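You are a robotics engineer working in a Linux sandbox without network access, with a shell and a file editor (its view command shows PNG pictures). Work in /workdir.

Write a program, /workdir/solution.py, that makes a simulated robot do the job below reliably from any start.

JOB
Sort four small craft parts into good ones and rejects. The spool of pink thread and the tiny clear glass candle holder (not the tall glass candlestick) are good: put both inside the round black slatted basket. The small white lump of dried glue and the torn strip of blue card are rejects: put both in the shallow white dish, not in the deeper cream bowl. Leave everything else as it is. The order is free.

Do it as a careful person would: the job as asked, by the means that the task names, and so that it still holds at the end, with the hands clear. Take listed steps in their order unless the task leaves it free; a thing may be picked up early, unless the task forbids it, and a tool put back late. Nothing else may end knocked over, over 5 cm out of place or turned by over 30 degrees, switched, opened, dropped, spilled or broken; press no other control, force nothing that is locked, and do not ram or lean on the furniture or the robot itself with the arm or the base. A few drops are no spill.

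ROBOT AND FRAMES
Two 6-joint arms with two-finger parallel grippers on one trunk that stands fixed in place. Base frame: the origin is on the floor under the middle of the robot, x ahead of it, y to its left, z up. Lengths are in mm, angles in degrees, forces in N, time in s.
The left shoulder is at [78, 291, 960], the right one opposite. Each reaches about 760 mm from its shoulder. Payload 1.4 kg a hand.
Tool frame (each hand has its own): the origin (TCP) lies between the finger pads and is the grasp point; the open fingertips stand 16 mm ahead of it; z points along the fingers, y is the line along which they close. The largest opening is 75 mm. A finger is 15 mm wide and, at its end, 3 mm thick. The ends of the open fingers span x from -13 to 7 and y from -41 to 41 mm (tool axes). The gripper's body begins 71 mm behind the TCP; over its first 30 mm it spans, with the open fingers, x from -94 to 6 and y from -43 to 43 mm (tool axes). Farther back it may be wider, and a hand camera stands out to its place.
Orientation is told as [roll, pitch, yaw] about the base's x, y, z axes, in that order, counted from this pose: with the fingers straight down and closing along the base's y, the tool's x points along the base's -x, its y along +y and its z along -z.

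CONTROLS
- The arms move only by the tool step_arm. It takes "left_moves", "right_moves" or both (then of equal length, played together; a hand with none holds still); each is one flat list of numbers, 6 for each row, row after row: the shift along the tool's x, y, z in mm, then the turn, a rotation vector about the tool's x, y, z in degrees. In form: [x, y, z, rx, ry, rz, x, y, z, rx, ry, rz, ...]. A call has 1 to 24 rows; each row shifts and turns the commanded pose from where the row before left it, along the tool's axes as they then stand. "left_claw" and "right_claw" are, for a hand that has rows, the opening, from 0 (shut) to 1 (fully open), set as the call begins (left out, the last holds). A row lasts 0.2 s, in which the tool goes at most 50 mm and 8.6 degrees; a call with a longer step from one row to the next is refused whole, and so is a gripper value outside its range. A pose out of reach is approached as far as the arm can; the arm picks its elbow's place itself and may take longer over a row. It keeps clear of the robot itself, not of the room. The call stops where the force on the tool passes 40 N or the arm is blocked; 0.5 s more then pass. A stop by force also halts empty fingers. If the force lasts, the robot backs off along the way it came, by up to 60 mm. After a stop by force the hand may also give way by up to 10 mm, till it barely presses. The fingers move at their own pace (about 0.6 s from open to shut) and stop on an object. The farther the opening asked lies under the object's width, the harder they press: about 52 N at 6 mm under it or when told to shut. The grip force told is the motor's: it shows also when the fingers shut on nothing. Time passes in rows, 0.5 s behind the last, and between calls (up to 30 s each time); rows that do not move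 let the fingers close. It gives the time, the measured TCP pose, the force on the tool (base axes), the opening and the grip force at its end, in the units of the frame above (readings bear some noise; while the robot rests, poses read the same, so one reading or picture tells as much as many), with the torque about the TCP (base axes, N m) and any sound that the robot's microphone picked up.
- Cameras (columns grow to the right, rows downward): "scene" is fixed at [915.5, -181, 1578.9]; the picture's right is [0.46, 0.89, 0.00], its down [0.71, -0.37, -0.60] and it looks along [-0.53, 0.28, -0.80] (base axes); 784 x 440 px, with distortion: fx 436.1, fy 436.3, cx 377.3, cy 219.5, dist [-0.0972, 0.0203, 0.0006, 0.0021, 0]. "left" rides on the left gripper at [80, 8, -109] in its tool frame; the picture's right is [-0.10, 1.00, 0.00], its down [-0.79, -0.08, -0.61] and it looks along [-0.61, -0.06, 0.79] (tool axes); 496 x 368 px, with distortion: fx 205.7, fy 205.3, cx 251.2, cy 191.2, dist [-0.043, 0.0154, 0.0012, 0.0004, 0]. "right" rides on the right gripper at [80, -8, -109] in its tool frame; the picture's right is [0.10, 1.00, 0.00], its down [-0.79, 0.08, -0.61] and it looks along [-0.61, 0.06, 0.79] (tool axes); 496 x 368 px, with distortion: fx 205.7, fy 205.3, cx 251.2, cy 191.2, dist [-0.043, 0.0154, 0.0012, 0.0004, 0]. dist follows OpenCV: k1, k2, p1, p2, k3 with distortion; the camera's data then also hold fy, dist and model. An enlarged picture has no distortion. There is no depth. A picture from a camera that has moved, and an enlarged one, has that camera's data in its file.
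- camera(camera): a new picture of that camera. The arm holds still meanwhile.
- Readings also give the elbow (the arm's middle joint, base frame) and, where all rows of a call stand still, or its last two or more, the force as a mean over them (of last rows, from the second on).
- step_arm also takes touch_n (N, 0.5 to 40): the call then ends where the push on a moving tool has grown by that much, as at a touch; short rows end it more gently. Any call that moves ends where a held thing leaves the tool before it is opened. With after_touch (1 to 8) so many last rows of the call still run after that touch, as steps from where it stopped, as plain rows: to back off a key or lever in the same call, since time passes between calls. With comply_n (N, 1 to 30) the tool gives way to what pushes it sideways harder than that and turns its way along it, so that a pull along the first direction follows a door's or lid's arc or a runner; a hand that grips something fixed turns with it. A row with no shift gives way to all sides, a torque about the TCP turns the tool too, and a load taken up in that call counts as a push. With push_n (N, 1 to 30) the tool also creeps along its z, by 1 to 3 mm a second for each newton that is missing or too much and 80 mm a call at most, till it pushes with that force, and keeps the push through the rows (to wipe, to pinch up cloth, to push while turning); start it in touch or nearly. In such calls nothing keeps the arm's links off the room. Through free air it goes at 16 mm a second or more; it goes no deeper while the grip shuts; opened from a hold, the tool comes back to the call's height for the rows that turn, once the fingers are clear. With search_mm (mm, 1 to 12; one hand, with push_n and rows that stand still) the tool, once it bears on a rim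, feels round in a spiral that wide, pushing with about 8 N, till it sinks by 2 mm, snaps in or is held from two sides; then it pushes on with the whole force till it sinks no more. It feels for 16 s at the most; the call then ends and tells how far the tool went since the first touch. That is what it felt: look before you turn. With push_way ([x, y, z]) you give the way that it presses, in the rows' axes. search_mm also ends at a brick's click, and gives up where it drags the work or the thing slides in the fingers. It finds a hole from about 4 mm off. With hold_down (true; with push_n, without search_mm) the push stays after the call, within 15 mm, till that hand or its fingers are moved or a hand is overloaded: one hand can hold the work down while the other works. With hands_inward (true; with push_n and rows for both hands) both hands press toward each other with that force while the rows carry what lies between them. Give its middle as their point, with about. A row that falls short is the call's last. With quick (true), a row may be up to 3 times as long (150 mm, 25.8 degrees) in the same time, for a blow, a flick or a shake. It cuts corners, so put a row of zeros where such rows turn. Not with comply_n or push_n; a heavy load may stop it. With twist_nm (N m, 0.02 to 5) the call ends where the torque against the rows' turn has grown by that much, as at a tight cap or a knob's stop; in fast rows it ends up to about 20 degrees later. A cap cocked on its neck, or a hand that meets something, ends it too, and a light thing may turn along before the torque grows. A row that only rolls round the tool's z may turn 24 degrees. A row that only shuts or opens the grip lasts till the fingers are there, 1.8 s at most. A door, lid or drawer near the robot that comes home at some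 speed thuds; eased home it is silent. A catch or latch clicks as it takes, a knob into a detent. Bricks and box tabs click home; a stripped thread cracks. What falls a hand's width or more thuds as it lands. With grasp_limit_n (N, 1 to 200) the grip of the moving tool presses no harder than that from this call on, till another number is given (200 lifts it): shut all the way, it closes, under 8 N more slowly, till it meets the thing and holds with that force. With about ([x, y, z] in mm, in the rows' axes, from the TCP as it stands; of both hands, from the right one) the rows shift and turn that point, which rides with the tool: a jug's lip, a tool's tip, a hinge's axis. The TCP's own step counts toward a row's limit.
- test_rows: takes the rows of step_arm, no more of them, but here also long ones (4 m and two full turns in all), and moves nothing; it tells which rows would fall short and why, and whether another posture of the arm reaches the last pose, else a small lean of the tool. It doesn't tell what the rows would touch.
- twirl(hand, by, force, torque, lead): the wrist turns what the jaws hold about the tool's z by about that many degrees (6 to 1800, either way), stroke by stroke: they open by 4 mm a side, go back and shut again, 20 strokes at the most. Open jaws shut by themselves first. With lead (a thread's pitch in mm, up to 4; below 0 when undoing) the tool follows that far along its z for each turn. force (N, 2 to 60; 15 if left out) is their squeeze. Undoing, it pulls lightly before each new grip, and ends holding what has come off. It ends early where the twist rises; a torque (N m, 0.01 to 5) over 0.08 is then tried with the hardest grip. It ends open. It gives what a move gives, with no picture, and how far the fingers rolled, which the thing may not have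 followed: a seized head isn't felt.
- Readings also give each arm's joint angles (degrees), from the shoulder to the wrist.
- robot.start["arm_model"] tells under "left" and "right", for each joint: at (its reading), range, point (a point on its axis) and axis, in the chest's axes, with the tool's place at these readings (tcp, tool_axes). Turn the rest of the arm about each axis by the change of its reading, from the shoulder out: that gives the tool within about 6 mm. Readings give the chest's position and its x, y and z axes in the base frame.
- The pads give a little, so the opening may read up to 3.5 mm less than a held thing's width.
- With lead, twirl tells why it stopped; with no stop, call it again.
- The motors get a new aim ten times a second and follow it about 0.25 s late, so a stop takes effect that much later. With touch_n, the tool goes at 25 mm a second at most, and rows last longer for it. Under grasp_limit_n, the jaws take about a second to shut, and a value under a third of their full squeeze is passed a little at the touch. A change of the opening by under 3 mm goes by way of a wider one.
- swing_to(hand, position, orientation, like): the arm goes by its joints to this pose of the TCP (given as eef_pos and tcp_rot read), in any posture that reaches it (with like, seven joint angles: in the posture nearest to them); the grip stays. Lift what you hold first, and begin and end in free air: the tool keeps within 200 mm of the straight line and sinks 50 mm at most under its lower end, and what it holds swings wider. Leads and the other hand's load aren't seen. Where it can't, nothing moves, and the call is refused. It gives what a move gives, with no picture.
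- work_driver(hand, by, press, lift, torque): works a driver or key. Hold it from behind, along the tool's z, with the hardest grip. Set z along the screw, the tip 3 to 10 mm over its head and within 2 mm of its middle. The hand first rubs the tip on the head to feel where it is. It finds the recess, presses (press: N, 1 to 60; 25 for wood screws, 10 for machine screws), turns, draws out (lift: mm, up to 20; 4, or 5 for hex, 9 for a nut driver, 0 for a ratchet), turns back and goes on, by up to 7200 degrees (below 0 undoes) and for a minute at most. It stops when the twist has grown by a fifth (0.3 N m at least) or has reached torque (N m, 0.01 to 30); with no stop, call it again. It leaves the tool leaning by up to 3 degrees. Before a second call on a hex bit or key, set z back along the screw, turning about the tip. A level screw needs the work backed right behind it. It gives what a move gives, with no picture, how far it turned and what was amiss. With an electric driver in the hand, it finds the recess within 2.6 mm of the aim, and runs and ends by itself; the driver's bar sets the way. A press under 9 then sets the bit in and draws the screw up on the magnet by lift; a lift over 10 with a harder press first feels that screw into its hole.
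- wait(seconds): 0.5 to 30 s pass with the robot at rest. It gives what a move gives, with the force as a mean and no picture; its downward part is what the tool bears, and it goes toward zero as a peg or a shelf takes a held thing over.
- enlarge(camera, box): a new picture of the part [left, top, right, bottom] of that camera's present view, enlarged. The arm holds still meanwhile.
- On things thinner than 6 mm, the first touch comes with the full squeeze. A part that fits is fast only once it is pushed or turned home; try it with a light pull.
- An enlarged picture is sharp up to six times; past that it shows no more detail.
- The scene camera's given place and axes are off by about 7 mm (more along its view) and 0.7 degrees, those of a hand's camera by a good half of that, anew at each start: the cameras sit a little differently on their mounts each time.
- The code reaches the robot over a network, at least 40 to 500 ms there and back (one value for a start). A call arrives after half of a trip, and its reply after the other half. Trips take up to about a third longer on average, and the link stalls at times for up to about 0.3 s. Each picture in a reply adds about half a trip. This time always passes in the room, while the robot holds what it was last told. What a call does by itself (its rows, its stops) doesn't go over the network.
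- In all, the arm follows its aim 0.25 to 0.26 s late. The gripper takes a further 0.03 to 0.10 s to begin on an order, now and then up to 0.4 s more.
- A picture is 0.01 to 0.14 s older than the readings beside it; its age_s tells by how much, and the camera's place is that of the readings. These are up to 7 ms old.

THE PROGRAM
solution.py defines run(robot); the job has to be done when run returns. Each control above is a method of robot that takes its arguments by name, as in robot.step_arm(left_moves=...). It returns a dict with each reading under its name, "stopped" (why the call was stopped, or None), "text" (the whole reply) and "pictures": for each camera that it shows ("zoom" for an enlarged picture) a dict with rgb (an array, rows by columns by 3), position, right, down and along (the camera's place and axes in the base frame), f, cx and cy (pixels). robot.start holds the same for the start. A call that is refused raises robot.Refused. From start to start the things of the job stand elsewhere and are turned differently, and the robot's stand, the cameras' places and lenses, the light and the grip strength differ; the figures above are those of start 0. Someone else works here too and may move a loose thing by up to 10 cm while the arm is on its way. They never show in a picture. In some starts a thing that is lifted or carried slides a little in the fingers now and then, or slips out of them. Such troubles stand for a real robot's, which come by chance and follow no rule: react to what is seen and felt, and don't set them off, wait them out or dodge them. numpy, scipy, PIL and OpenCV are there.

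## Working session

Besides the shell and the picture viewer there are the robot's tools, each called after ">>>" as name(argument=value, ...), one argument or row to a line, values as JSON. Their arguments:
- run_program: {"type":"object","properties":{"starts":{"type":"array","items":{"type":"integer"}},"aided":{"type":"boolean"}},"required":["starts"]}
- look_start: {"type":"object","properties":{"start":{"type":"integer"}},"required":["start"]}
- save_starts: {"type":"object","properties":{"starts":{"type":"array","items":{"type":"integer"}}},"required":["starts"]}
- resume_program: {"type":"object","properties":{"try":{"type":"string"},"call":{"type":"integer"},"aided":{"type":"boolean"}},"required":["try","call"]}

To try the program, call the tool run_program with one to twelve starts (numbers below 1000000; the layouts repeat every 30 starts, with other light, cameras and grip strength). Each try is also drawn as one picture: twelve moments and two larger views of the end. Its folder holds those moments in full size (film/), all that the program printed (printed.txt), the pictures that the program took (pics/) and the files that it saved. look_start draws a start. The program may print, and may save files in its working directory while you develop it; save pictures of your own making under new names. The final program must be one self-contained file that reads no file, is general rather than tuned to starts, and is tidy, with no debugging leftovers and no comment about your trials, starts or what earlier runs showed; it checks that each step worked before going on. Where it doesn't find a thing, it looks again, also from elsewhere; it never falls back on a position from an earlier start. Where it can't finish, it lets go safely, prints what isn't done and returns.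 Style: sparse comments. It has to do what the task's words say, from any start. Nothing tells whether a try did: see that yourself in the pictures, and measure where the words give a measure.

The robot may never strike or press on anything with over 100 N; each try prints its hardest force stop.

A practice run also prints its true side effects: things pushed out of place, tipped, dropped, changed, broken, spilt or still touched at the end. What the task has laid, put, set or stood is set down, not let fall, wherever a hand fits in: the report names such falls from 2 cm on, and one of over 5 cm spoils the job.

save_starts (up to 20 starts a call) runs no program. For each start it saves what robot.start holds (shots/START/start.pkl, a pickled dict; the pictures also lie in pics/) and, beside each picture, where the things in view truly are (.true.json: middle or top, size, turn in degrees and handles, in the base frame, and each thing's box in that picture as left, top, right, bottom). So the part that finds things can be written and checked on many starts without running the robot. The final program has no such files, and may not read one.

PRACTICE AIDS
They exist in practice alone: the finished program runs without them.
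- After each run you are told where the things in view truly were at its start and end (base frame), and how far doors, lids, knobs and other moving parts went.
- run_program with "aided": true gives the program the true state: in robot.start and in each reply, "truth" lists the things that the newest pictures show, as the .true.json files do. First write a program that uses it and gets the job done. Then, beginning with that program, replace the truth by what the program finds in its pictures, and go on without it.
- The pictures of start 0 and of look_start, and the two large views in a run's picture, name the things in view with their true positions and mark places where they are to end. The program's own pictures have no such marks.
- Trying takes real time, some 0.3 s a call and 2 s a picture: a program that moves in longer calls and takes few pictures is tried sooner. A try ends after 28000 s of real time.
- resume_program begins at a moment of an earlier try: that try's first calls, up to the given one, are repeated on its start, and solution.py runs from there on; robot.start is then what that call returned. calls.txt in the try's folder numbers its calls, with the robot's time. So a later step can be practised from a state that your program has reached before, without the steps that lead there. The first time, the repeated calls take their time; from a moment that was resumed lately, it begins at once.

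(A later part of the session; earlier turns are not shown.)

```bash
cd /workdir && cat src/a_geometry.py src/b_arm.py
```

```text
"""Sorts four craft parts: spool and candle holder into the basket, glue lump and card into the dish."""
import copy

import cv2
import numpy as np
from scipy.optimize import least_squares
from scipy.spatial.transform import Rotation

TABLE = 750.0
UP = np.array([0.0, 0.0, 1.0])
DOWN = np.diag([-1.0, 1.0, -1.0])

GOALS = {"glass": "basket", "spool": "basket", "card": "dish", "glue": "dish"}
LOW_PARTS = ("card", "glue")
SIGNS = {"glass": "busy", "spool": "pink", "card": "blue", "glue": "pale"}
LEAST_SCORE = {"glass": 0.52, "spool": 0.6, "card": 0.62, "glue": 0.69}
SHADED_SCORE = {"glass": 0.5, "spool": 0.4, "card": 0.4, "glue": 0.4}
LEAST_AREA = {"glass": 200, "spool": 130, "card": 300, "glue": 350}
OPENING = {"spool": 54, "glass": 56, "card": 42, "glue": 64}
SQUEEZE = {"spool": 18, "glass": 18, "card": 3, "glue": 14}
WIDTH = {"spool": (21, 46), "glass": (22, 38), "card": (6, 21), "glue": (26, 46)}
REACH = {"part": 780, "dish": 750, "basket": 850}
HIGH_LOOK, LOW_LOOK = 70, 34
CARD_FOOT = 15.5

# Grip height on the part and its place ahead of the TCP, each for a near and a far goal.
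GRIP_AT = {"spool": ((32, 40), (2, 4)), "glass": ((23, 28), (2, 7)),
           "card": ((5, 5), (11, 11)), "glue": ((5, 5), (10, 10))}

# Container walls as (radius, height) of foot and rim, and their half thickness.
WALLS = {"basket": ((59.5, 4.0), (77.0, 72.7), 3.3), "dish": ((32.0, 5.0), (54.0, 23.0), 1.0)}

UPPER_ARM, FOREARM, WRIST, HAND, HAND_OFFSET, SHOULDER_OFFSET = 264.0, 252.2, 73.8, 166.7, 44.0, 20.0
ELBOW_ZERO = 13.8
FULL_GAP = 75.0
CAMERA = np.array([80.0, -8.0, -109.0])
TRUNK_FRONT, TRUNK_TOP = 196.0, 880.0
SCALE = 1.5


def turn(degrees):
    return Rotation.from_rotvec(degrees, degrees=True).as_matrix()


def rotvec(matrix):
    return Rotation.from_matrix(matrix).as_rotvec(degrees=True)


def attitude(heading, tilt, lean=0.0):
    """Tool axes with the fingers tilted from straight down toward the heading, and leant to its left."""
    angles = np.stack(np.broadcast_arrays(heading, lean, -np.asarray(tilt)), -1)
    return Rotation.from_euler("ZXY", angles, degrees=True).as_matrix() @ DOWN


def level(degrees):
    a = np.radians(degrees)
    return np.stack([np.cos(a), np.sin(a), 0 * a], -1)


def bearing(v):
    return np.degrees(np.arctan2(v[..., 1], v[..., 0]))


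def wrap(angle, period=360):
    return (angle + period / 2) % period - period / 2


def norm(v):
    return np.linalg.norm(v, axis=-1)


def grid(*axes):
    return [a.ravel().astype(float) for a in np.meshgrid(*axes, indexing="ij")]


def alike(a, b):
    return norm(a[0] - b[0]) < 20 and norm(rotvec(a[1] @ b[1].T)) < 14


def carried(p, R, points):
    return p[..., None, :] + points @ np.swapaxes(R, -1, -2)


def revolve(profile, n=24):
    return np.vstack([r * level(np.arange(n) * 360 / n) + z * UP for r, z in profile])


def lay(spool):
    return spool[:, [2, 0, 1]] + [-21.5, 0, 14]


BALL = revolve([(0.5, -0.87), (0.87, -0.5), (1, 0), (0.87, 0.5), (0.5, 0.87), (0, 1)], 10)
SPOOL = [revolve([(r, low), (r, high)]) for r, low, high in ((12.5, 4, 39), (14, 0, 4), (14, 39, 43))]

# The glue lump as balls (x, y, z, radius) and strings; it is gripped securely only across its y.
LOBES = np.array([(3, 11, 8, 5), (7.5, -11.5, 6.5, 5), (-6.5, -4.5, 2.5, 8), (-9, 8.5, 4.5, 6),
                  (5.5, 0, 3.5, 9), (-11.5, 1, 3, 5), (-1, -9, 4.5, 4)])
STRINGS = np.array([[(15, -1, 12.5), (-17.5, 18, 20)], [(20, -3.5, 7.5), (2, -4, 18.5)]])
OVERTURNED = np.diag([1, -1, -1]) @ turn([0, 15, 0])

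SHAPES = {
    "spool": revolve([(14, 0), (14, 43)]),
    "glass": revolve([(13.5, 0), (16, 28)]),
    "glue": revolve([(12, 0), (17, 6), (10, 16)], 16),
    "card": np.array([(x, y, z) for x in np.linspace(-34.5, 34.5, 7) for y, z in ((-9, 0), (9, 0), (0, 17.5))]),
    "dish": revolve([(32, 0), (54.8, 22.7), (54.1, 24)], 72),
    "basket": revolve([(59.2, 0), (60.4, 12.5), (76.8, 68.2), (77.3, 70.2), (76.3, 72.4), (74.3, 73.2)], 72),
}


class Thing:
    def __init__(self, kind, xy, yaw=0.0, lying=False, floor=0.0, score=1.0):
        self.kind, self.yaw, self.lying, self.score = kind, yaw, lying, score
        self.at = np.array([xy[0], xy[1], TABLE + floor])
        self.shape = lay(SHAPES[kind]) if lying and kind == "spool" else SHAPES[kind]

    def points(self, body=None):
        return carried(self.at, turn(self.yaw * UP), self.shape if body is None else body)

    def holds(self, other):
        return norm((other.at - self.at)[:2]) < WALLS[self.kind][1][0] - 6

    def surface(self, points):
        """Height of a container's inside under the points."""
        (r0, z0), (r1, z1), thickness = WALLS[self.kind]
        return TABLE + np.interp(norm((points - self.at)[..., :2]) + 2 * thickness, [r0, r1], [z0, z1])

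    def distance(self, points):
        d = points - self.at
        if self.kind in WALLS:
            (r0, z0), (r1, z1), thickness = WALLS[self.kind]
            r, z = np.hypot(d[..., 0], d[..., 1]) - r0, d[..., 2] - z0
            t = np.clip((r * (r1 - r0) + z * (z1 - z0)) / ((r1 - r0) ** 2 + (z1 - z0) ** 2), 0, 1)
            wall = np.hypot(r - t * (r1 - r0), z - t * (z1 - z0))
            beneath = (z < z1 - z0) & (z * (r1 - r0) < r * (z1 - z0)) & (r > 0)
            return np.where(beneath, np.maximum(r - (r1 - r0), -wall), wall) - thickness
        length, radius, height = self.shape.max(0)
        along = np.maximum(np.abs(d @ level(self.yaw)) - (length - radius), 0)
        beside, over = np.hypot(along, d @ level(self.yaw + 90)) - radius, d[..., 2] - height
        return np.where(np.minimum(beside, over) > 0, np.hypot(beside, over), np.maximum(beside, over))


def finger_points(gap, side):
    points = []
    for s in np.arange(0, 73, 4.8):
        back = max(-5 - 1.15 * s, -94)
        for x in np.linspace(7, back, 2 + int(s // 25)):
            for y in (0, np.interp(s, [0, 26, 56, 72], [3, 7.5, 20, 26])):
                points.append((x, side * (gap / 2 + y), 16 - s))
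    return np.array(points)


def body_points(gap):
    return np.column_stack(grid([-94, -45, 7], np.linspace(-1, 1, 7) * max(43, gap / 2 + 26), [-56, -72, -90]))


def hand_points(gap):
    camera = np.column_stack(grid([73, 85, 97], [-18, 2], [-129, -117, -104]))
    stalk = np.column_stack(grid(np.arange(-10, 75, 12), [-8], [-114]))
    wrist = revolve([(32, -120), (36, -170)], 8) - [HAND_OFFSET, 0, 0]
    return np.vstack([finger_points(gap, -1), finger_points(gap, 1), body_points(gap), camera, stalk, wrist])


def clearance(points, obstacles):
    gaps = [thing.distance(points).min(-1) for thing in obstacles]
    return np.min(gaps + [np.full(points.shape[:-2], 1e3)], axis=0)


class Arm:
    """One arm. Poses are given in the frame of the map; `shift` and `twist` lead there from the readings."""

    def __init__(self, robot, side):
        self.robot, self.side, self.state = robot, side, robot.start
        foot = robot.start["arm_model"][side]["point"][0]
        self.base = np.array(robot.start["chest position"]) + [foot[0], foot[1], 0]
        self.shift, self.twist = np.zeros(3), np.zeros(3)
        self.aim = self.reading()

    def reading(self):
        R = Rotation.from_euler("xyz", self.state[self.side + "_tcp_rot"], degrees=True).as_matrix()
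        return np.array(self.state[self.side + "_eef_pos"], float), R @ DOWN

    def pose(self):
        p, R = self.reading()
        return p + self.shift, turn(self.twist) @ R

    @property
    def gap(self):
        return self.state[self.side + "_finger_gap"]

    def as_read(self, p, R):
        return p - self.shift, turn(-self.twist) @ R

    def joints(self, p, R):
        """Swing, shoulder, elbow bend, wrist tilt, yaw and roll for a pose as read, and the arm's stretch."""
        x, y, z = R[..., 0], R[..., 1], R[..., 2]
        w = p - HAND_OFFSET * x - HAND * z - self.base
        swing = bearing(w)
        out, left = level(swing), level(swing + 90)
        tilt = np.arctan2((z * out).sum(-1), -z[..., 2])
        yaw = np.arcsin(np.clip((z * left).sum(-1), -1, 1))
        back = -np.cos(tilt)[..., None] * out - np.sin(tilt)[..., None] * UP
        roll = np.arctan2((y * back).sum(-1), (x * back).sum(-1))
        r = norm(w[..., :2]) - SHOULDER_OFFSET - WRIST * np.sin(tilt)
        h = w[..., 2] + WRIST * np.cos(tilt)
        stretch = np.hypot(r, h)
        bend = np.arccos(np.clip((stretch ** 2 - UPPER_ARM ** 2 - FOREARM ** 2) / (2 * UPPER_ARM * FOREARM), -1, 1))
        shoulder = np.arctan2(r, h) - np.arctan2(FOREARM * np.sin(bend), UPPER_ARM + FOREARM * np.cos(bend))
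        return np.stack([swing, *np.degrees([shoulder, bend, tilt, yaw, roll])], -1), stretch

    def forward(self, q):
        swing, shoulder, bend, tilt, yaw, roll = q
        a, b, c = np.radians([shoulder, shoulder + bend, 180 - tilt])
        r = SHOULDER_OFFSET + UPPER_ARM * np.sin(a) + FOREARM * np.sin(b) + WRIST * np.sin(c)
        h = UPPER_ARM * np.cos(a) + FOREARM * np.cos(b) + WRIST * np.cos(c)
        R = Rotation.from_euler("ZYX", [swing, -tilt, yaw], degrees=True).as_matrix() @ turn(roll * UP) @ DOWN
        return self.base + r * level(swing) + h * UP + R @ [HAND_OFFSET, 0, HAND], R

    def reaches(self, p, R, slack=3.0, bent=0.0):
        p, R = self.as_read(p, R)
        q, stretch = self.joints(p, R)
        pitch = 180 - ELBOW_ZERO - q[..., 1] - q[..., 2] - q[..., 3]
        camera = p + R @ CAMERA
        off_trunk = np.maximum(camera[..., 0] - TRUNK_FRONT, camera[..., 2] - TRUNK_TOP) > 2 * slack
        return ((stretch < 515.5 - slack - bent) & (q[..., 2] < 150) & (np.abs(pitch) < 87 - slack)
                & (np.abs(q[..., 4]) < 80) & (np.abs(q[..., 5]) < 117 - slack) & off_trunk)

    def above(self, p, R, height):
        """The pose so much higher, tilted outward as far as the reach demands."""
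        p = p + height * UP
        axis = level(bearing(p - self.base) - 90)
        for extra in np.arange(0, 40, 1.5):
            if self.reaches(p, turn(extra * axis) @ R, bent=min(height / 5, 5)):
                return p, turn(extra * axis) @ R
        while not self.reaches(p, R) and norm((p - self.base)[:2]) > 300:
            p = p - 5 * level(bearing(p - self.base))
        return p, R

    @staticmethod
    def line(start, end, pace):
        (p0, R0), (p1, R1) = start, end
        w = rotvec(R1 @ R0.T)
        n = int(max(norm(p1 - p0) / pace, norm(w) / 6)) + 1
        return [(p0 + (p1 - p0) * t, turn(w * t) @ R0) for t in np.arange(1, n + 1) / n]

    def arc(self, start, end, pace):
        q0, q1 = (self.joints(*self.as_read(*pose))[0] for pose in (start, end))
        n = int(1.3 * len(self.line(start, end, pace))) + 1
        poses = [self.forward(q0 + (q1 - q0) * t) for t in np.arange(1, n + 1) / n]
        return [(p + self.shift, turn(self.twist) @ R) for p, R in poses]

    def step(self, poses, **options):
        """One call through the poses as read; false where it ended early."""
        rows = []
        for (p0, R0), (p1, R1) in zip([self.aim] + poses, poses):
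            rows += [*(R0.T @ (p1 - p0)), *rotvec(R0.T @ R1)]
        self.state = self.robot.step_arm(**{self.side + "_moves": [float(v) for v in rows]}, **options)
        ended = bool(self.state["stopped"]) or "out of reach" in self.state["text"]
        self.aim = self.reading() if ended or norm(poses[-1][0] - self.reading()[0]) > 35 else poses[-1]
        return not ended

    def play(self, path, **options):
        poses = [self.aim]
        for pose in path:
            poses += self.line(poses[-1], self.as_read(*pose), 45)
        return all(self.step(poses[i:i + 24], **options) for i in range(1, len(poses), 24))

    def commanded(self):
        return self.aim[0] + self.shift, turn(self.twist) @ self.aim[1]

    def move(self, p, R, pace=20, **options):
        return self.play(self.line(self.commanded(), (p, R), pace), **options)

    def steer(self, p, R, pace=8):
        """Moves to the pose, allowing for the way the soft joints trail their command at present."""
        now, aim = self.pose(), self.commanded()
        lag, twist = aim[0] - now[0], rotvec(aim[1] @ now[1].T)
        target = p + lag * min(1, 22 / (norm(lag) + 1e-6)), turn(twist * min(1, 2 / (norm(twist) + 1e-6))) @ R
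        for _ in range(20):
            if not self.reaches(*target, slack=0):
                target = target[0] - level(bearing(p - self.base)), target[1]
        return self.move(*target, pace=pace)

    def descend(self, p, R, heights, slack=9):
        """Comes down to the pose in stages; false if the hand is held up by more than the slack."""
        for height in heights:
            stage, tolerance = self.above(p, R, height), 2 if height == heights[-1] else 7
            for _ in range(2):
                if not self.steer(*stage):
                    return False
                miss = self.pose()[0] - stage[0]
                if max(norm(miss[:2]), miss[2]) < tolerance:
                    break
            if miss[2] > slack:
                return False
        return True

    def land(self):
        """Lowers the fingertips until the table stops them; gives how much higher it is than mapped."""
        p, R = self.commanded()
        for depth in range(4, 33, 4):
            before = self.pose()[0][2]
            self.move(p - depth * UP, R, pace=4)
            now = self.pose()[0][2]
            if before - now < 1.5 and now - (p[2] - depth) > 7:
                break
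        return carried(*self.pose(), hand_points(self.gap))[:, 2].min() - TABLE - 1

    def squeeze(self, gap, widest, force):
        """Closes the fingers, easing them up while the table or its edge holds them wider; true if it did."""
        self.grip(gap, 7, grasp_limit_n=force)
        held_back, top = self.gap > widest, self.pose()[0][2] + 3.5
        for _ in range(9):
            if self.gap > widest and self.pose()[0][2] < top:
                p, R = self.commanded()
                self.move(p + 3.5 * UP, R, pace=2)
        if held_back:
            self.rest()
        return held_back

    def grip(self, gap, rows=1, **options):
        self.step([self.aim] * rows, **{self.side + "_claw": float(np.clip(gap / FULL_GAP, 0, 1))}, **options)

    def rest(self):
        self.step([self.aim])

    def tucked(self, swing=None):
        swing = self.joints(*self.reading())[0][0] if swing is None else swing
        return self.base + 195 * level(swing) + 35 * UP, attitude(swing, 5)

    def park(self):
        """Folds the arm and swings it out to the side, clear of the table and of the scene camera's view."""
        folded, aside = self.tucked(), self.tucked(85 * np.sign(self.base[1]))
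        self.play(self.arc(self.commanded(), folded, 35) + self.arc(folded, aside, 35))
```

```bash
cd /workdir && cat src/c_view.py src/d_find.py src/d_parts.py
```

```text
def sample(image, uv):
    count = uv.size // 2
    rows = np.zeros((count // 1024 + 1, 1024, 2), np.float32)
    rows.reshape(-1, 2)[:count] = uv.reshape(-1, 2)
    values = cv2.remap(image, rows, None, cv2.INTER_LINEAR, borderMode=cv2.BORDER_CONSTANT)
    return values.reshape((-1,) + image.shape[2:])[:count].reshape(uv.shape[:-1] + image.shape[2:])


def blur(image, sigma):
    return cv2.GaussianBlur(image, (0, 0), sigma)


def disc(radius):
    size = 2 * int(round(radius)) + 1
    return cv2.getStructuringElement(cv2.MORPH_ELLIPSE, (size, size))


class View:
    """A picture with its camera."""

    def __init__(self, picture):
        self.rgb = np.asarray(picture["rgb"])
        self.position = np.array(picture["position"], float)
        self.axes = self.stated = np.array([picture["right"], picture["down"], picture["along"]], float)
        self.f = np.array([picture["f"], picture.get("fy", picture["f"])])
        self.centre = np.array([picture["cx"], picture["cy"]])
        self.dist = picture.get("dist", np.zeros(5))
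        self.size = np.array(self.rgb.shape[1::-1])
        self.clear = np.zeros(self.rgb.shape[:2], np.float32)
        self.clear[4:-4, 4:-4] = 1

    def moved(self, pivot, twist, shift):
        view, Q = copy.copy(self), turn(twist)
        view.position, view.axes = pivot + shift + Q @ (self.position - pivot), self.axes @ Q.T
        return view

    def enlarged(self, picture):
        """An enlarged picture of the same camera, placed and masked as this one is."""
        view = View(picture)
        view.position, view.axes = self.position, view.axes @ self.stated.T @ self.axes
        pixels = np.stack(np.meshgrid(*map(np.arange, view.size)), -1)
        view.clear *= sample(self.clear, self.project(self.position + view.ray(pixels))) > 0.99
        return view

    def patch(self, at, size, along=None):
        """The picture of a camera in the same place that faces the point, at a fixed scale there."""
        view, half = copy.copy(self), int(size * SCALE / 2)
        along = at - self.position if along is None else along
        right = np.cross(self.axes[1], along)
        view.axes = np.array([axis / norm(axis) for axis in (right, np.cross(along, right), along)])
        view.f, view.dist = np.full(2, SCALE * view.depth(at)), np.zeros(5)
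        view.centre = half - SCALE * view.axes[:2] @ (at - self.position)
        offsets = np.stack(np.meshgrid(*[np.arange(-half, half + 1) / SCALE] * 2), -1)
        uv = self.project(at + offsets @ view.axes[:2])
        shrink = self.f[0] / norm(at - self.position) / SCALE
        view.rgb = sample(blur(self.rgb, 0.4 * shrink) if shrink > 1.5 else self.rgb, uv)
        view.clear = np.float32(sample(self.clear, uv) > 0.99)
        return view

    def ray(self, uv):
        return (uv - self.centre) / self.f @ self.axes[:2] + self.axes[2]

    def ground(self, uv, z):
        """Where the ray through a pixel of an undistorted picture meets that height."""
        ray = self.ray(uv)
        return self.position + ray * (z - self.position[2]) / min(ray[2], -0.05)

    def depth(self, points):
        return (points - self.position) @ self.axes[2]

    def overlooks(self, spots):
        """Those spots of the table that it sees, and not at a grazing angle."""
        steep = (norm(spots - self.position) < 2 * (self.position[2] - TABLE)) & (self.depth(spots) > 40)
        return spots[steep & (np.abs(2 * self.project(spots) / self.size - 1).max(1) < 1.1)]

    def project(self, points):
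        d = (points - self.position) @ self.axes.T
        x, y = (np.clip(d[..., i] / np.maximum(d[..., 2], 1e-3), -4, 4) for i in (0, 1))
        k1, k2, p1, p2, _ = self.dist
        r2 = x * x + y * y
        k = 1 + r2 * (k1 + r2 * k2)
        u = x * k + 2 * p1 * x * y + p2 * (r2 + 2 * x * x)
        v = y * k + 2 * p2 * x * y + p1 * (r2 + 2 * y * y)
        return np.stack([u, v], -1) * self.f + self.centre

    def mask(self, *bodies):
        """The pixels that these convex bodies cover."""
        image = np.zeros(self.clear.shape, np.uint8)
        for points in bodies:
            points = points[self.depth(points) > 5]
            if len(points):
                cv2.fillConvexPoly(image, cv2.convexHull(np.int32(16 * self.project(points))), 1, shift=4)
        return image

    def without(self, bodies, margin):
        view = copy.copy(self)
        for points in bodies:
            width = min(margin * self.f[0] / norm(points - self.position).mean(), 25)
            view.clear = view.clear * (1 - cv2.dilate(self.mask(points), disc(width)))
        return view

    def outline(self, points, spacing):
        """Evenly spaced points on a convex thing's outline, with the outward normals in the picture."""
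        points = points[self.depth(points) > 0.3 * norm(points - self.position)]
        if len(points) < 10:
            return np.zeros((0, 3)), np.zeros((0, 2))
        uv = self.project(points)
        ring = cv2.convexHull(uv.astype(np.float32), returnPoints=False)[:, 0]
        ring = np.append(ring, ring[0])
        run = np.concatenate([[0], np.cumsum(norm(np.diff(points[ring], axis=0)))])
        at = np.arange(0, run[-1], spacing)
        here, ahead = (np.column_stack([np.interp(s, run, c) for c in points[ring].T]) for s in (at, at + 0.5))
        tangent = self.project(ahead) - self.project(here)
        normals = tangent[:, ::-1] * [1, -1] / (norm(tangent)[:, None] + 1e-9)
        return here, normals * np.sign(np.median(((self.project(here) - uv.mean(0)) * normals).sum(1)))

    def relief(self, kind, distance):
        """A picture in which that container is higher than its surroundings."""
        red = np.log(blur(self.rgb[..., 0].astype(np.float32), 0.7) + 12)
        if kind == "dish":
            return red
        return cv2.morphologyEx(-red, cv2.MORPH_CLOSE, disc(min(5 * self.f[0] / distance, 16)))


def edge_points(relief, clear, uv, normals, reach, least):
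    """The steepest outward fall near each point, and whether there is one."""
    offsets = np.arange(-reach, reach + 0.01, 0.25)
    line = uv[:, None] + offsets[:, None] * normals[:, None]
    fall = sample(relief, line - normals[:, None]) - sample(relief, line + normals[:, None])
    fall *= sample(clear, line) > 0.99
    best = (fall * (1 - 0.4 * (offsets / reach) ** 2)).argmax(1)
    rows = np.arange(len(uv))
    return line[rows, best], (fall[rows, best] > least) & (best > 0) & (best < len(offsets) - 1)


def jacobian(function, x):
    base = function(x)
    return np.stack([(function(x + 0.05 * e) - base) / 0.05 for e in np.eye(len(x))], -1)


def align(outlines, place, spread, clear, least=0.12):
    """The parameters x with which `place(x, i, points)` lays each outline i on edges, and how well each matches.

    An outline is a function of x that gives its points and normals, paired with the picture that shows its edges.
    """
    rng = np.random.default_rng(0)
    x = np.zeros(len(spread))
    for scale, width in ((1.2, 3.0), (0.6, 2.5), (0.35, 1.5), (0.2, 1.0)):
        trials = rng.normal(size=(2500, len(x))) * spread * scale * rng.uniform(0.3, 1, (2500, 1))
        trials[0] = 0
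        score = -0.15 * (((x + trials) / spread) ** 2).sum(1)
        for i, (curve, relief) in enumerate(outlines):
            points, normals = curve(x)
            if len(points):
                uv = place(x, i, points) + np.einsum("nij,tj->tni", jacobian(lambda y: place(y, i, points), x), trials)
                soft, step = blur(relief, width), 1.3 * width * normals
                fall = np.clip(sample(soft, uv - step) - sample(soft, uv + step), -least, 3 * least) - least
                score += (fall * (sample(clear, uv) > 0.99)).sum(1) / (3 * least)
        x = x + trials[score.argmax()]
    match = np.zeros(len(outlines))
    for reach in (5, 4, 3, 2.5, 2.5):
        found = []
        for i, (curve, relief) in enumerate(outlines):
            points, normals = curve(x)
            seen = sample(clear, place(x, i, points)) > 0.99 if len(points) else np.zeros(0, bool)
            match[i] = 0
            if seen.sum() >= 20:
                points, normals = points[seen], normals[seen]
                uv = place(x, i, points)
                edges, good = edge_points(relief, clear, uv, normals, reach, least)
                match[i] = (good & (norm(edges - uv) < 1.6)).mean()
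                if good.mean() > 0.4:
                    found.append((i, points[good], normals[good], edges[good]))
        if not found:
            break

        def misfit(y):
            # The points of one outline err together, so each outline counts as 20 of them at most.
            gaps = [((place(y, i, P) - edges) * n).sum(1) / (0.3 * reach) for i, P, n, edges in found]
            terms = [np.sign(g) * np.sqrt(np.log1p(g * g) * min(20 / len(g), 1)) for g in gaps]
            return np.concatenate(terms + [y / spread])

        x = least_squares(misfit, x, max_nfev=15).x
    return x, match


def fit_mount(view, p, R):
    """How far the hand camera sits from its stated place, from the outline of the open fingers."""
    outer = np.array([(7, 40.3, 15), (7, 42.5, 3), (7, 44.7, -10), (7, 57.2, -40)])
    inner = np.array([(-7.5, 38, 15), (-18, 38, 3), (-26, 38, -10)])
    relief = -np.log(blur(view.rgb[..., 0].astype(np.float32), 0.6) + 12)

    def place(x, _, points):
        return view.project(carried(p, R, points - x))

    def finger(side):
        points, normals = [[7.2, 39 * side, 16]], [[0, -1]]
        for edge, outward in ((outer, side), (inner, -side)):
            edge = edge * [1, side, 1]
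            for a, b in zip(edge, edge[1:]):
                du, dv = np.diff(place(0, 0, np.array([a, b])), axis=0)[0]
                points += [a + (b - a) * t for t in np.arange(0.06, 1, 0.125)]
                normals += [np.array([dv, -du]) / np.hypot(du, dv) * np.sign(dv) * outward] * 8
        return lambda x: (np.array(points), np.array(normals))

    x, match = align([(finger(side), relief) for side in (-1, 1)], place, np.full(3, 4.0), view.clear, 0.07)
    return x, match.min()


def fit_containers(view, pivot, containers, spread):
    """The camera's twist and shift that lay the containers on their pictures; their own shifts and matches."""
    def camera(x):
        return view.moved(pivot, x[:3], x[3:6])

    def slide(x, i):
        return np.append(x[6 + 2 * i:8 + 2 * i], 0)

    def place(x, i, points):
        return camera(x).project(points + slide(x, i))

    def curve(i):
        def outline(x):
            points, normals = camera(x).outline(containers[i].points() + slide(x, i), 5)
            sharp = (points[:, 2] > TABLE + 20) | (containers[i].kind == "basket")  # the dish's foot is in its shade
            return points[sharp] - slide(x, i), normals[sharp]
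        return outline

    outlines = [(curve(i), view.relief(c.kind, norm(c.at - view.position))) for i, c in enumerate(containers)]
    x, match = align(outlines, place, np.asarray(spread, float), view.clear)
    return x[:3], x[3:6], [slide(x, i) for i in range(len(containers))], match


def peaks(spots, score, count, apart):
    """The best spots that lie at least so far apart."""
    chosen = []
    score = score.copy()
    while len(chosen) < count and len(score) and score.max() > 0:
        chosen.append(score.argmax())
        score[norm(spots - spots[chosen[-1]]) < apart] = 0
    return chosen


def find_container(view, kind, spots):
    """The container among these spots of the table whose outline and colour fit best, or None."""
    radius, height = WALLS[kind][1]
    ring = level(np.arange(0, 360, 7.5))
    spots = view.overlooks(spots)
    if not len(spots):
        return None
    relief = blur(view.relief(kind, np.median(norm(spots - view.position))), 1.0)
    inner, outer = (view.project(spots[:, None] + r * ring + height * UP) for r in (radius - 5, radius + 6))
    fall = np.clip(sample(relief, inner) - sample(relief, outer), -0.2, 0.3)
    score = (fall * (sample(view.clear, inner) * sample(view.clear, outer) > 0.99)).mean(1)
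    found = []
    for i in peaks(spots, score - 0.07, 4, 40):
        thing = Thing(kind, spots[i])
        _, _, slides, match = fit_containers(view, thing.at, [thing], [0.01] * 6 + [5, 5])
        thing.at += slides[0]
        thing.score = match[0] + 2 * score[i]
        if match[0] < 0.7:
            continue
        if kind == "dish":
            inside = view.project(thing.at + revolve([(45, 15), (25, 5)]))
            colours = sample(view.rgb, inside)[sample(view.clear, inside) > 0.99]
            red, _, blue = (np.median(colours, axis=0) if len(colours) else np.zeros(3)) + 10.0
            thing.score += np.log(blue / 200) + 2 * min(np.log(blue / red), -0.15)
        if thing.score > 0.3:
            found.append(thing)
    return max(found, key=lambda thing: thing.score, default=None)


def ramp(values, low, high):
    return np.clip((values - low) / (high - low), 0, 1)


def channels(patch):
    return np.log(blur(patch.rgb.astype(np.float32), 0.8) + 8).transpose(2, 0, 1)


def glitter(image, usable):
    """Fine detail that runs in all directions, as the facets of glass show it."""
    detail = blur(np.abs(image - blur(image, 2.5)), 1.2)
    grain = np.percentile(detail[usable], 30) if usable.any() else 1.0
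    detail = ramp(detail, 1.5 * grain + 0.003, 3 * grain + 0.04) * usable
    angle = 2 * np.arctan2(*np.gradient(image))
    cos, sin, total = (blur(np.float32(detail * v), 3.5 * SCALE) for v in (np.cos(angle), np.sin(angle), 1))
    return detail * ramp(np.hypot(cos, sin) / (total + 0.01), 0.85, 0.55)


def cues(patch):
    """For each sign of a part, how strongly each pixel shows it."""
    red, green, blue = channels(patch)
    seen = patch.clear > 0
    grey = np.where(seen, patch.rgb[..., 1], np.median(patch.rgb[..., 1][seen])).astype(np.uint8)
    light = green - np.log(cv2.medianBlur(grey, 85) + np.float32(8))
    foreign = (np.hypot(red - green - 0.22, blue - green + 0.14) > 0.21) | (light > 0.5) | (light < -0.9)
    solid = cv2.morphologyEx(np.uint8(foreign | ~seen), cv2.MORPH_OPEN, disc(2.5 * SCALE))
    bare = (cv2.dilate(solid, disc(3 * SCALE)) == 0) & seen
    signs = {
        "pink": ramp(red + blue - 2 * green, 0.3, 0.5) * ramp(red - green, 0.3, 0.45) * ramp(red - green, 1.1, 0.9),
        "blue": ramp(blue - red, -0.15, 0.1),
        "pale": ramp(light, 0.1, 0.5) * ramp(red - green, 0.42, 0.3) * ramp(blue - green, 0.1, 0),
        "thin": ramp(cv2.morphologyEx(green, cv2.MORPH_TOPHAT, disc(4)), 0.03, 0.2),
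        "busy": np.where(bare, glitter(green, bare), 0.3),
    }
    signs = {name: np.float32(np.where(seen, image, 0.3)) for name, image in signs.items()}
    return signs | {"vivid": np.float32(ramp(red - green, 0.45, 0.55) * seen)}


def around(mask, near, far):
    distance = cv2.distanceTransform(1 - mask, cv2.DIST_L2, 3) / SCALE
    return np.uint8((distance > near) & (distance < far))


def pattern(patch, part):
    """What a part shows in a patch, as terms of weight, sign and mask."""
    def mask(*bodies):
        return patch.mask(*map(part.points, bodies))

    def contrast(weight, sign, inside, near=0.5, far=6):
        return [(weight, sign, inside), (-weight, sign, around(inside, near, far))]

    if part.kind == "card":
        return contrast(1, "blue", mask(part.shape), far=9)
    if part.kind == "spool":
        thread, *ends = (lay(body) if part.lying else body for body in SPOOL)
        end = mask(min(ends, key=lambda body: norm(part.points(body).mean(0) - patch.position)))
        return contrast(0.8, "pink", mask(thread) & ~end, far=9) + [(0.25, "pale", end)]
    if part.kind == "glue":
        lobes = [lobe[:3] + lobe[3] * BALL for lobe in LOBES]
        if part.lying:
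            whole = mask(*(lobe @ OVERTURNED + 12 * UP for lobe in lobes))
            terms = contrast(0.93, "pale", whole)
        else:
            strings = mask(*(np.vstack([a + 0.6 * BALL, b + 0.6 * BALL]) for a, b in STRINGS))
            whole = strings | mask(*lobes)
            terms = contrast(0.7, "pale", whole) + contrast(0.7, "thin", strings, 0.7, 3)
        return terms + [(-1.2, "vivid", around(whole, 0, 7))]
    whole = mask(revolve([(14.5, 0), (17.5, 27)]))
    rim, foot = (mask(revolve([(r, z)])) - mask(revolve([(r - 4.5, z)])) for r, z in ((17.5, 26), (14.5, 2)))
    return [(0.6, "busy", whole), (0.7, "busy", rim | foot), (-1.3, "busy", around(whole, 1, 8)), (-0.6, "pale", whole)]


def fit_part(view, guess, turns, lying=False):
    """The part's best place within about 15 mm of the guess, scored by how well it matches there."""
    middle = guess.at + guess.shape[:, 2].mean() * UP
    patch = view.patch(middle, 130 if guess.kind == "card" else 110)
    best = Thing(guess.kind, guess.at, score=0)
    if patch.clear.mean() < 0.2:
        return best
    signs, trim = cues(patch), int(15 * SCALE)

    def mean(image, mask):
        mask = np.float32(mask[trim:-trim, trim:-trim])
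        return cv2.matchTemplate(image, mask, cv2.TM_CCORR) / max(mask.sum(), 150)

    for yaw in turns:
        part = Thing(guess.kind, guess.at, yaw, lying, guess.at[2] - TABLE)
        score = sum(weight * mean(signs[sign], mask) for weight, sign, mask in pattern(patch, part))
        _, part.score, _, where = cv2.minMaxLoc(score)
        part.at = part.at + patch.ground(patch.centre + where - trim, middle[2]) - middle
        best = part if part.score > best.score else best
    return best


def match_part(view, guess, handled=False):
    """The part near the guess, in the turn and posture that match best."""
    turns = np.arange(0, 360, 5) if guess.kind == "glue" else np.arange(0, 180, 10)
    part = fit_part(view, guess, turns if guess.kind in LOW_PARTS else [0])
    if guess.kind == "spool" or guess.kind == "glue" and handled:
        lying = fit_part(view, guess, turns, lying=True)
        part = lying if lying.score > part.score + 0.03 else part
    fine = np.arange(-4, 5, 2) if guess.kind in LOW_PARTS or part.lying else np.zeros(1)
    return fit_part(view, part, part.yaw + fine, part.lying)


def find_parts(view, kind, spots, handled=False):
    """Every likely sighting of that part at these spots of the table."""
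    spots = view.overlooks(spots)
    spots = spots[sample(view.clear, view.project(spots + 12 * UP)) > 0.99]
    if len(spots) < 20:
        return []
    plan = view.patch((spots.min(0) + spots.max(0)) / 2 + 12 * UP, np.ptp(spots, axis=0).max() + 60, along=-UP)
    shown = cv2.resize(cues(plan)[SIGNS[kind]], None, fx=0.25, fy=0.25, interpolation=cv2.INTER_AREA)
    score = sample(blur(shown, 2 * SCALE) - 0.7 * blur(shown, 6 * SCALE), plan.project(spots + 12 * UP) / 4)
    return [match_part(view, Thing(kind, spots[i]), handled) for i in peaks(spots, score - 0.17, 5, 35)]


def find_inside(view, kind, container):
    """The part as it lies in the container that is its goal, or None."""
    (foot, floor), (rim, top), _ = WALLS[container.kind]
    patch = view.patch(container.at + 15 * UP, 170)
    inside = patch.mask(container.points(revolve([(rim - 7, top)]))) * np.uint8(patch.clear)
    bottom = inside & patch.mask(container.points(revolve([(foot - 2, floor)])))
    if bottom.sum() < 500:
        return None
    signs, (red, green, _) = cues(patch), channels(patch)
    red = blur(red, 0.8)

    def beside(other):
        return 1 - cv2.dilate(cv2.morphologyEx(np.uint8(other), cv2.MORPH_OPEN, disc(2 * SCALE)), disc(4 * SCALE))

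    spool = np.uint8((signs["pink"] > 0.5) | (red > np.median(red[bottom > 0]) + 1.2))
    if kind == "glass":
        shown = (cv2.morphologyEx(red, cv2.MORPH_TOPHAT, disc(5 * SCALE)) > 0.25) * bottom * beside(spool)
    elif kind == "spool":
        shown = cv2.erode(spool, disc(3.5 * SCALE)) * inside
    elif kind == "glue":
        shown = glitter(green, inside * beside(signs["blue"] > 0.5) > 0)
    else:
        shown = signs["blue"] * cv2.dilate(inside, disc(5 * SCALE))
    shown = cv2.morphologyEx(np.uint8(shown > 0.5), cv2.MORPH_CLOSE, disc(3 * SCALE))
    window = disc((SHAPES[kind][:, 0].max() + 3) * SCALE)
    _, area, _, where = cv2.minMaxLoc(blur(cv2.filter2D(shown / SCALE ** 2, -1, window), SCALE))
    if area < LEAST_AREA[kind]:
        return None
    part = Thing(kind, patch.ground(np.array(where), TABLE + floor + SHAPES[kind][:, 2].mean()), floor=floor)
    if kind in ("card", "spool"):
        part = match_part(view, part)
    return part if container.holds(part) else None
```

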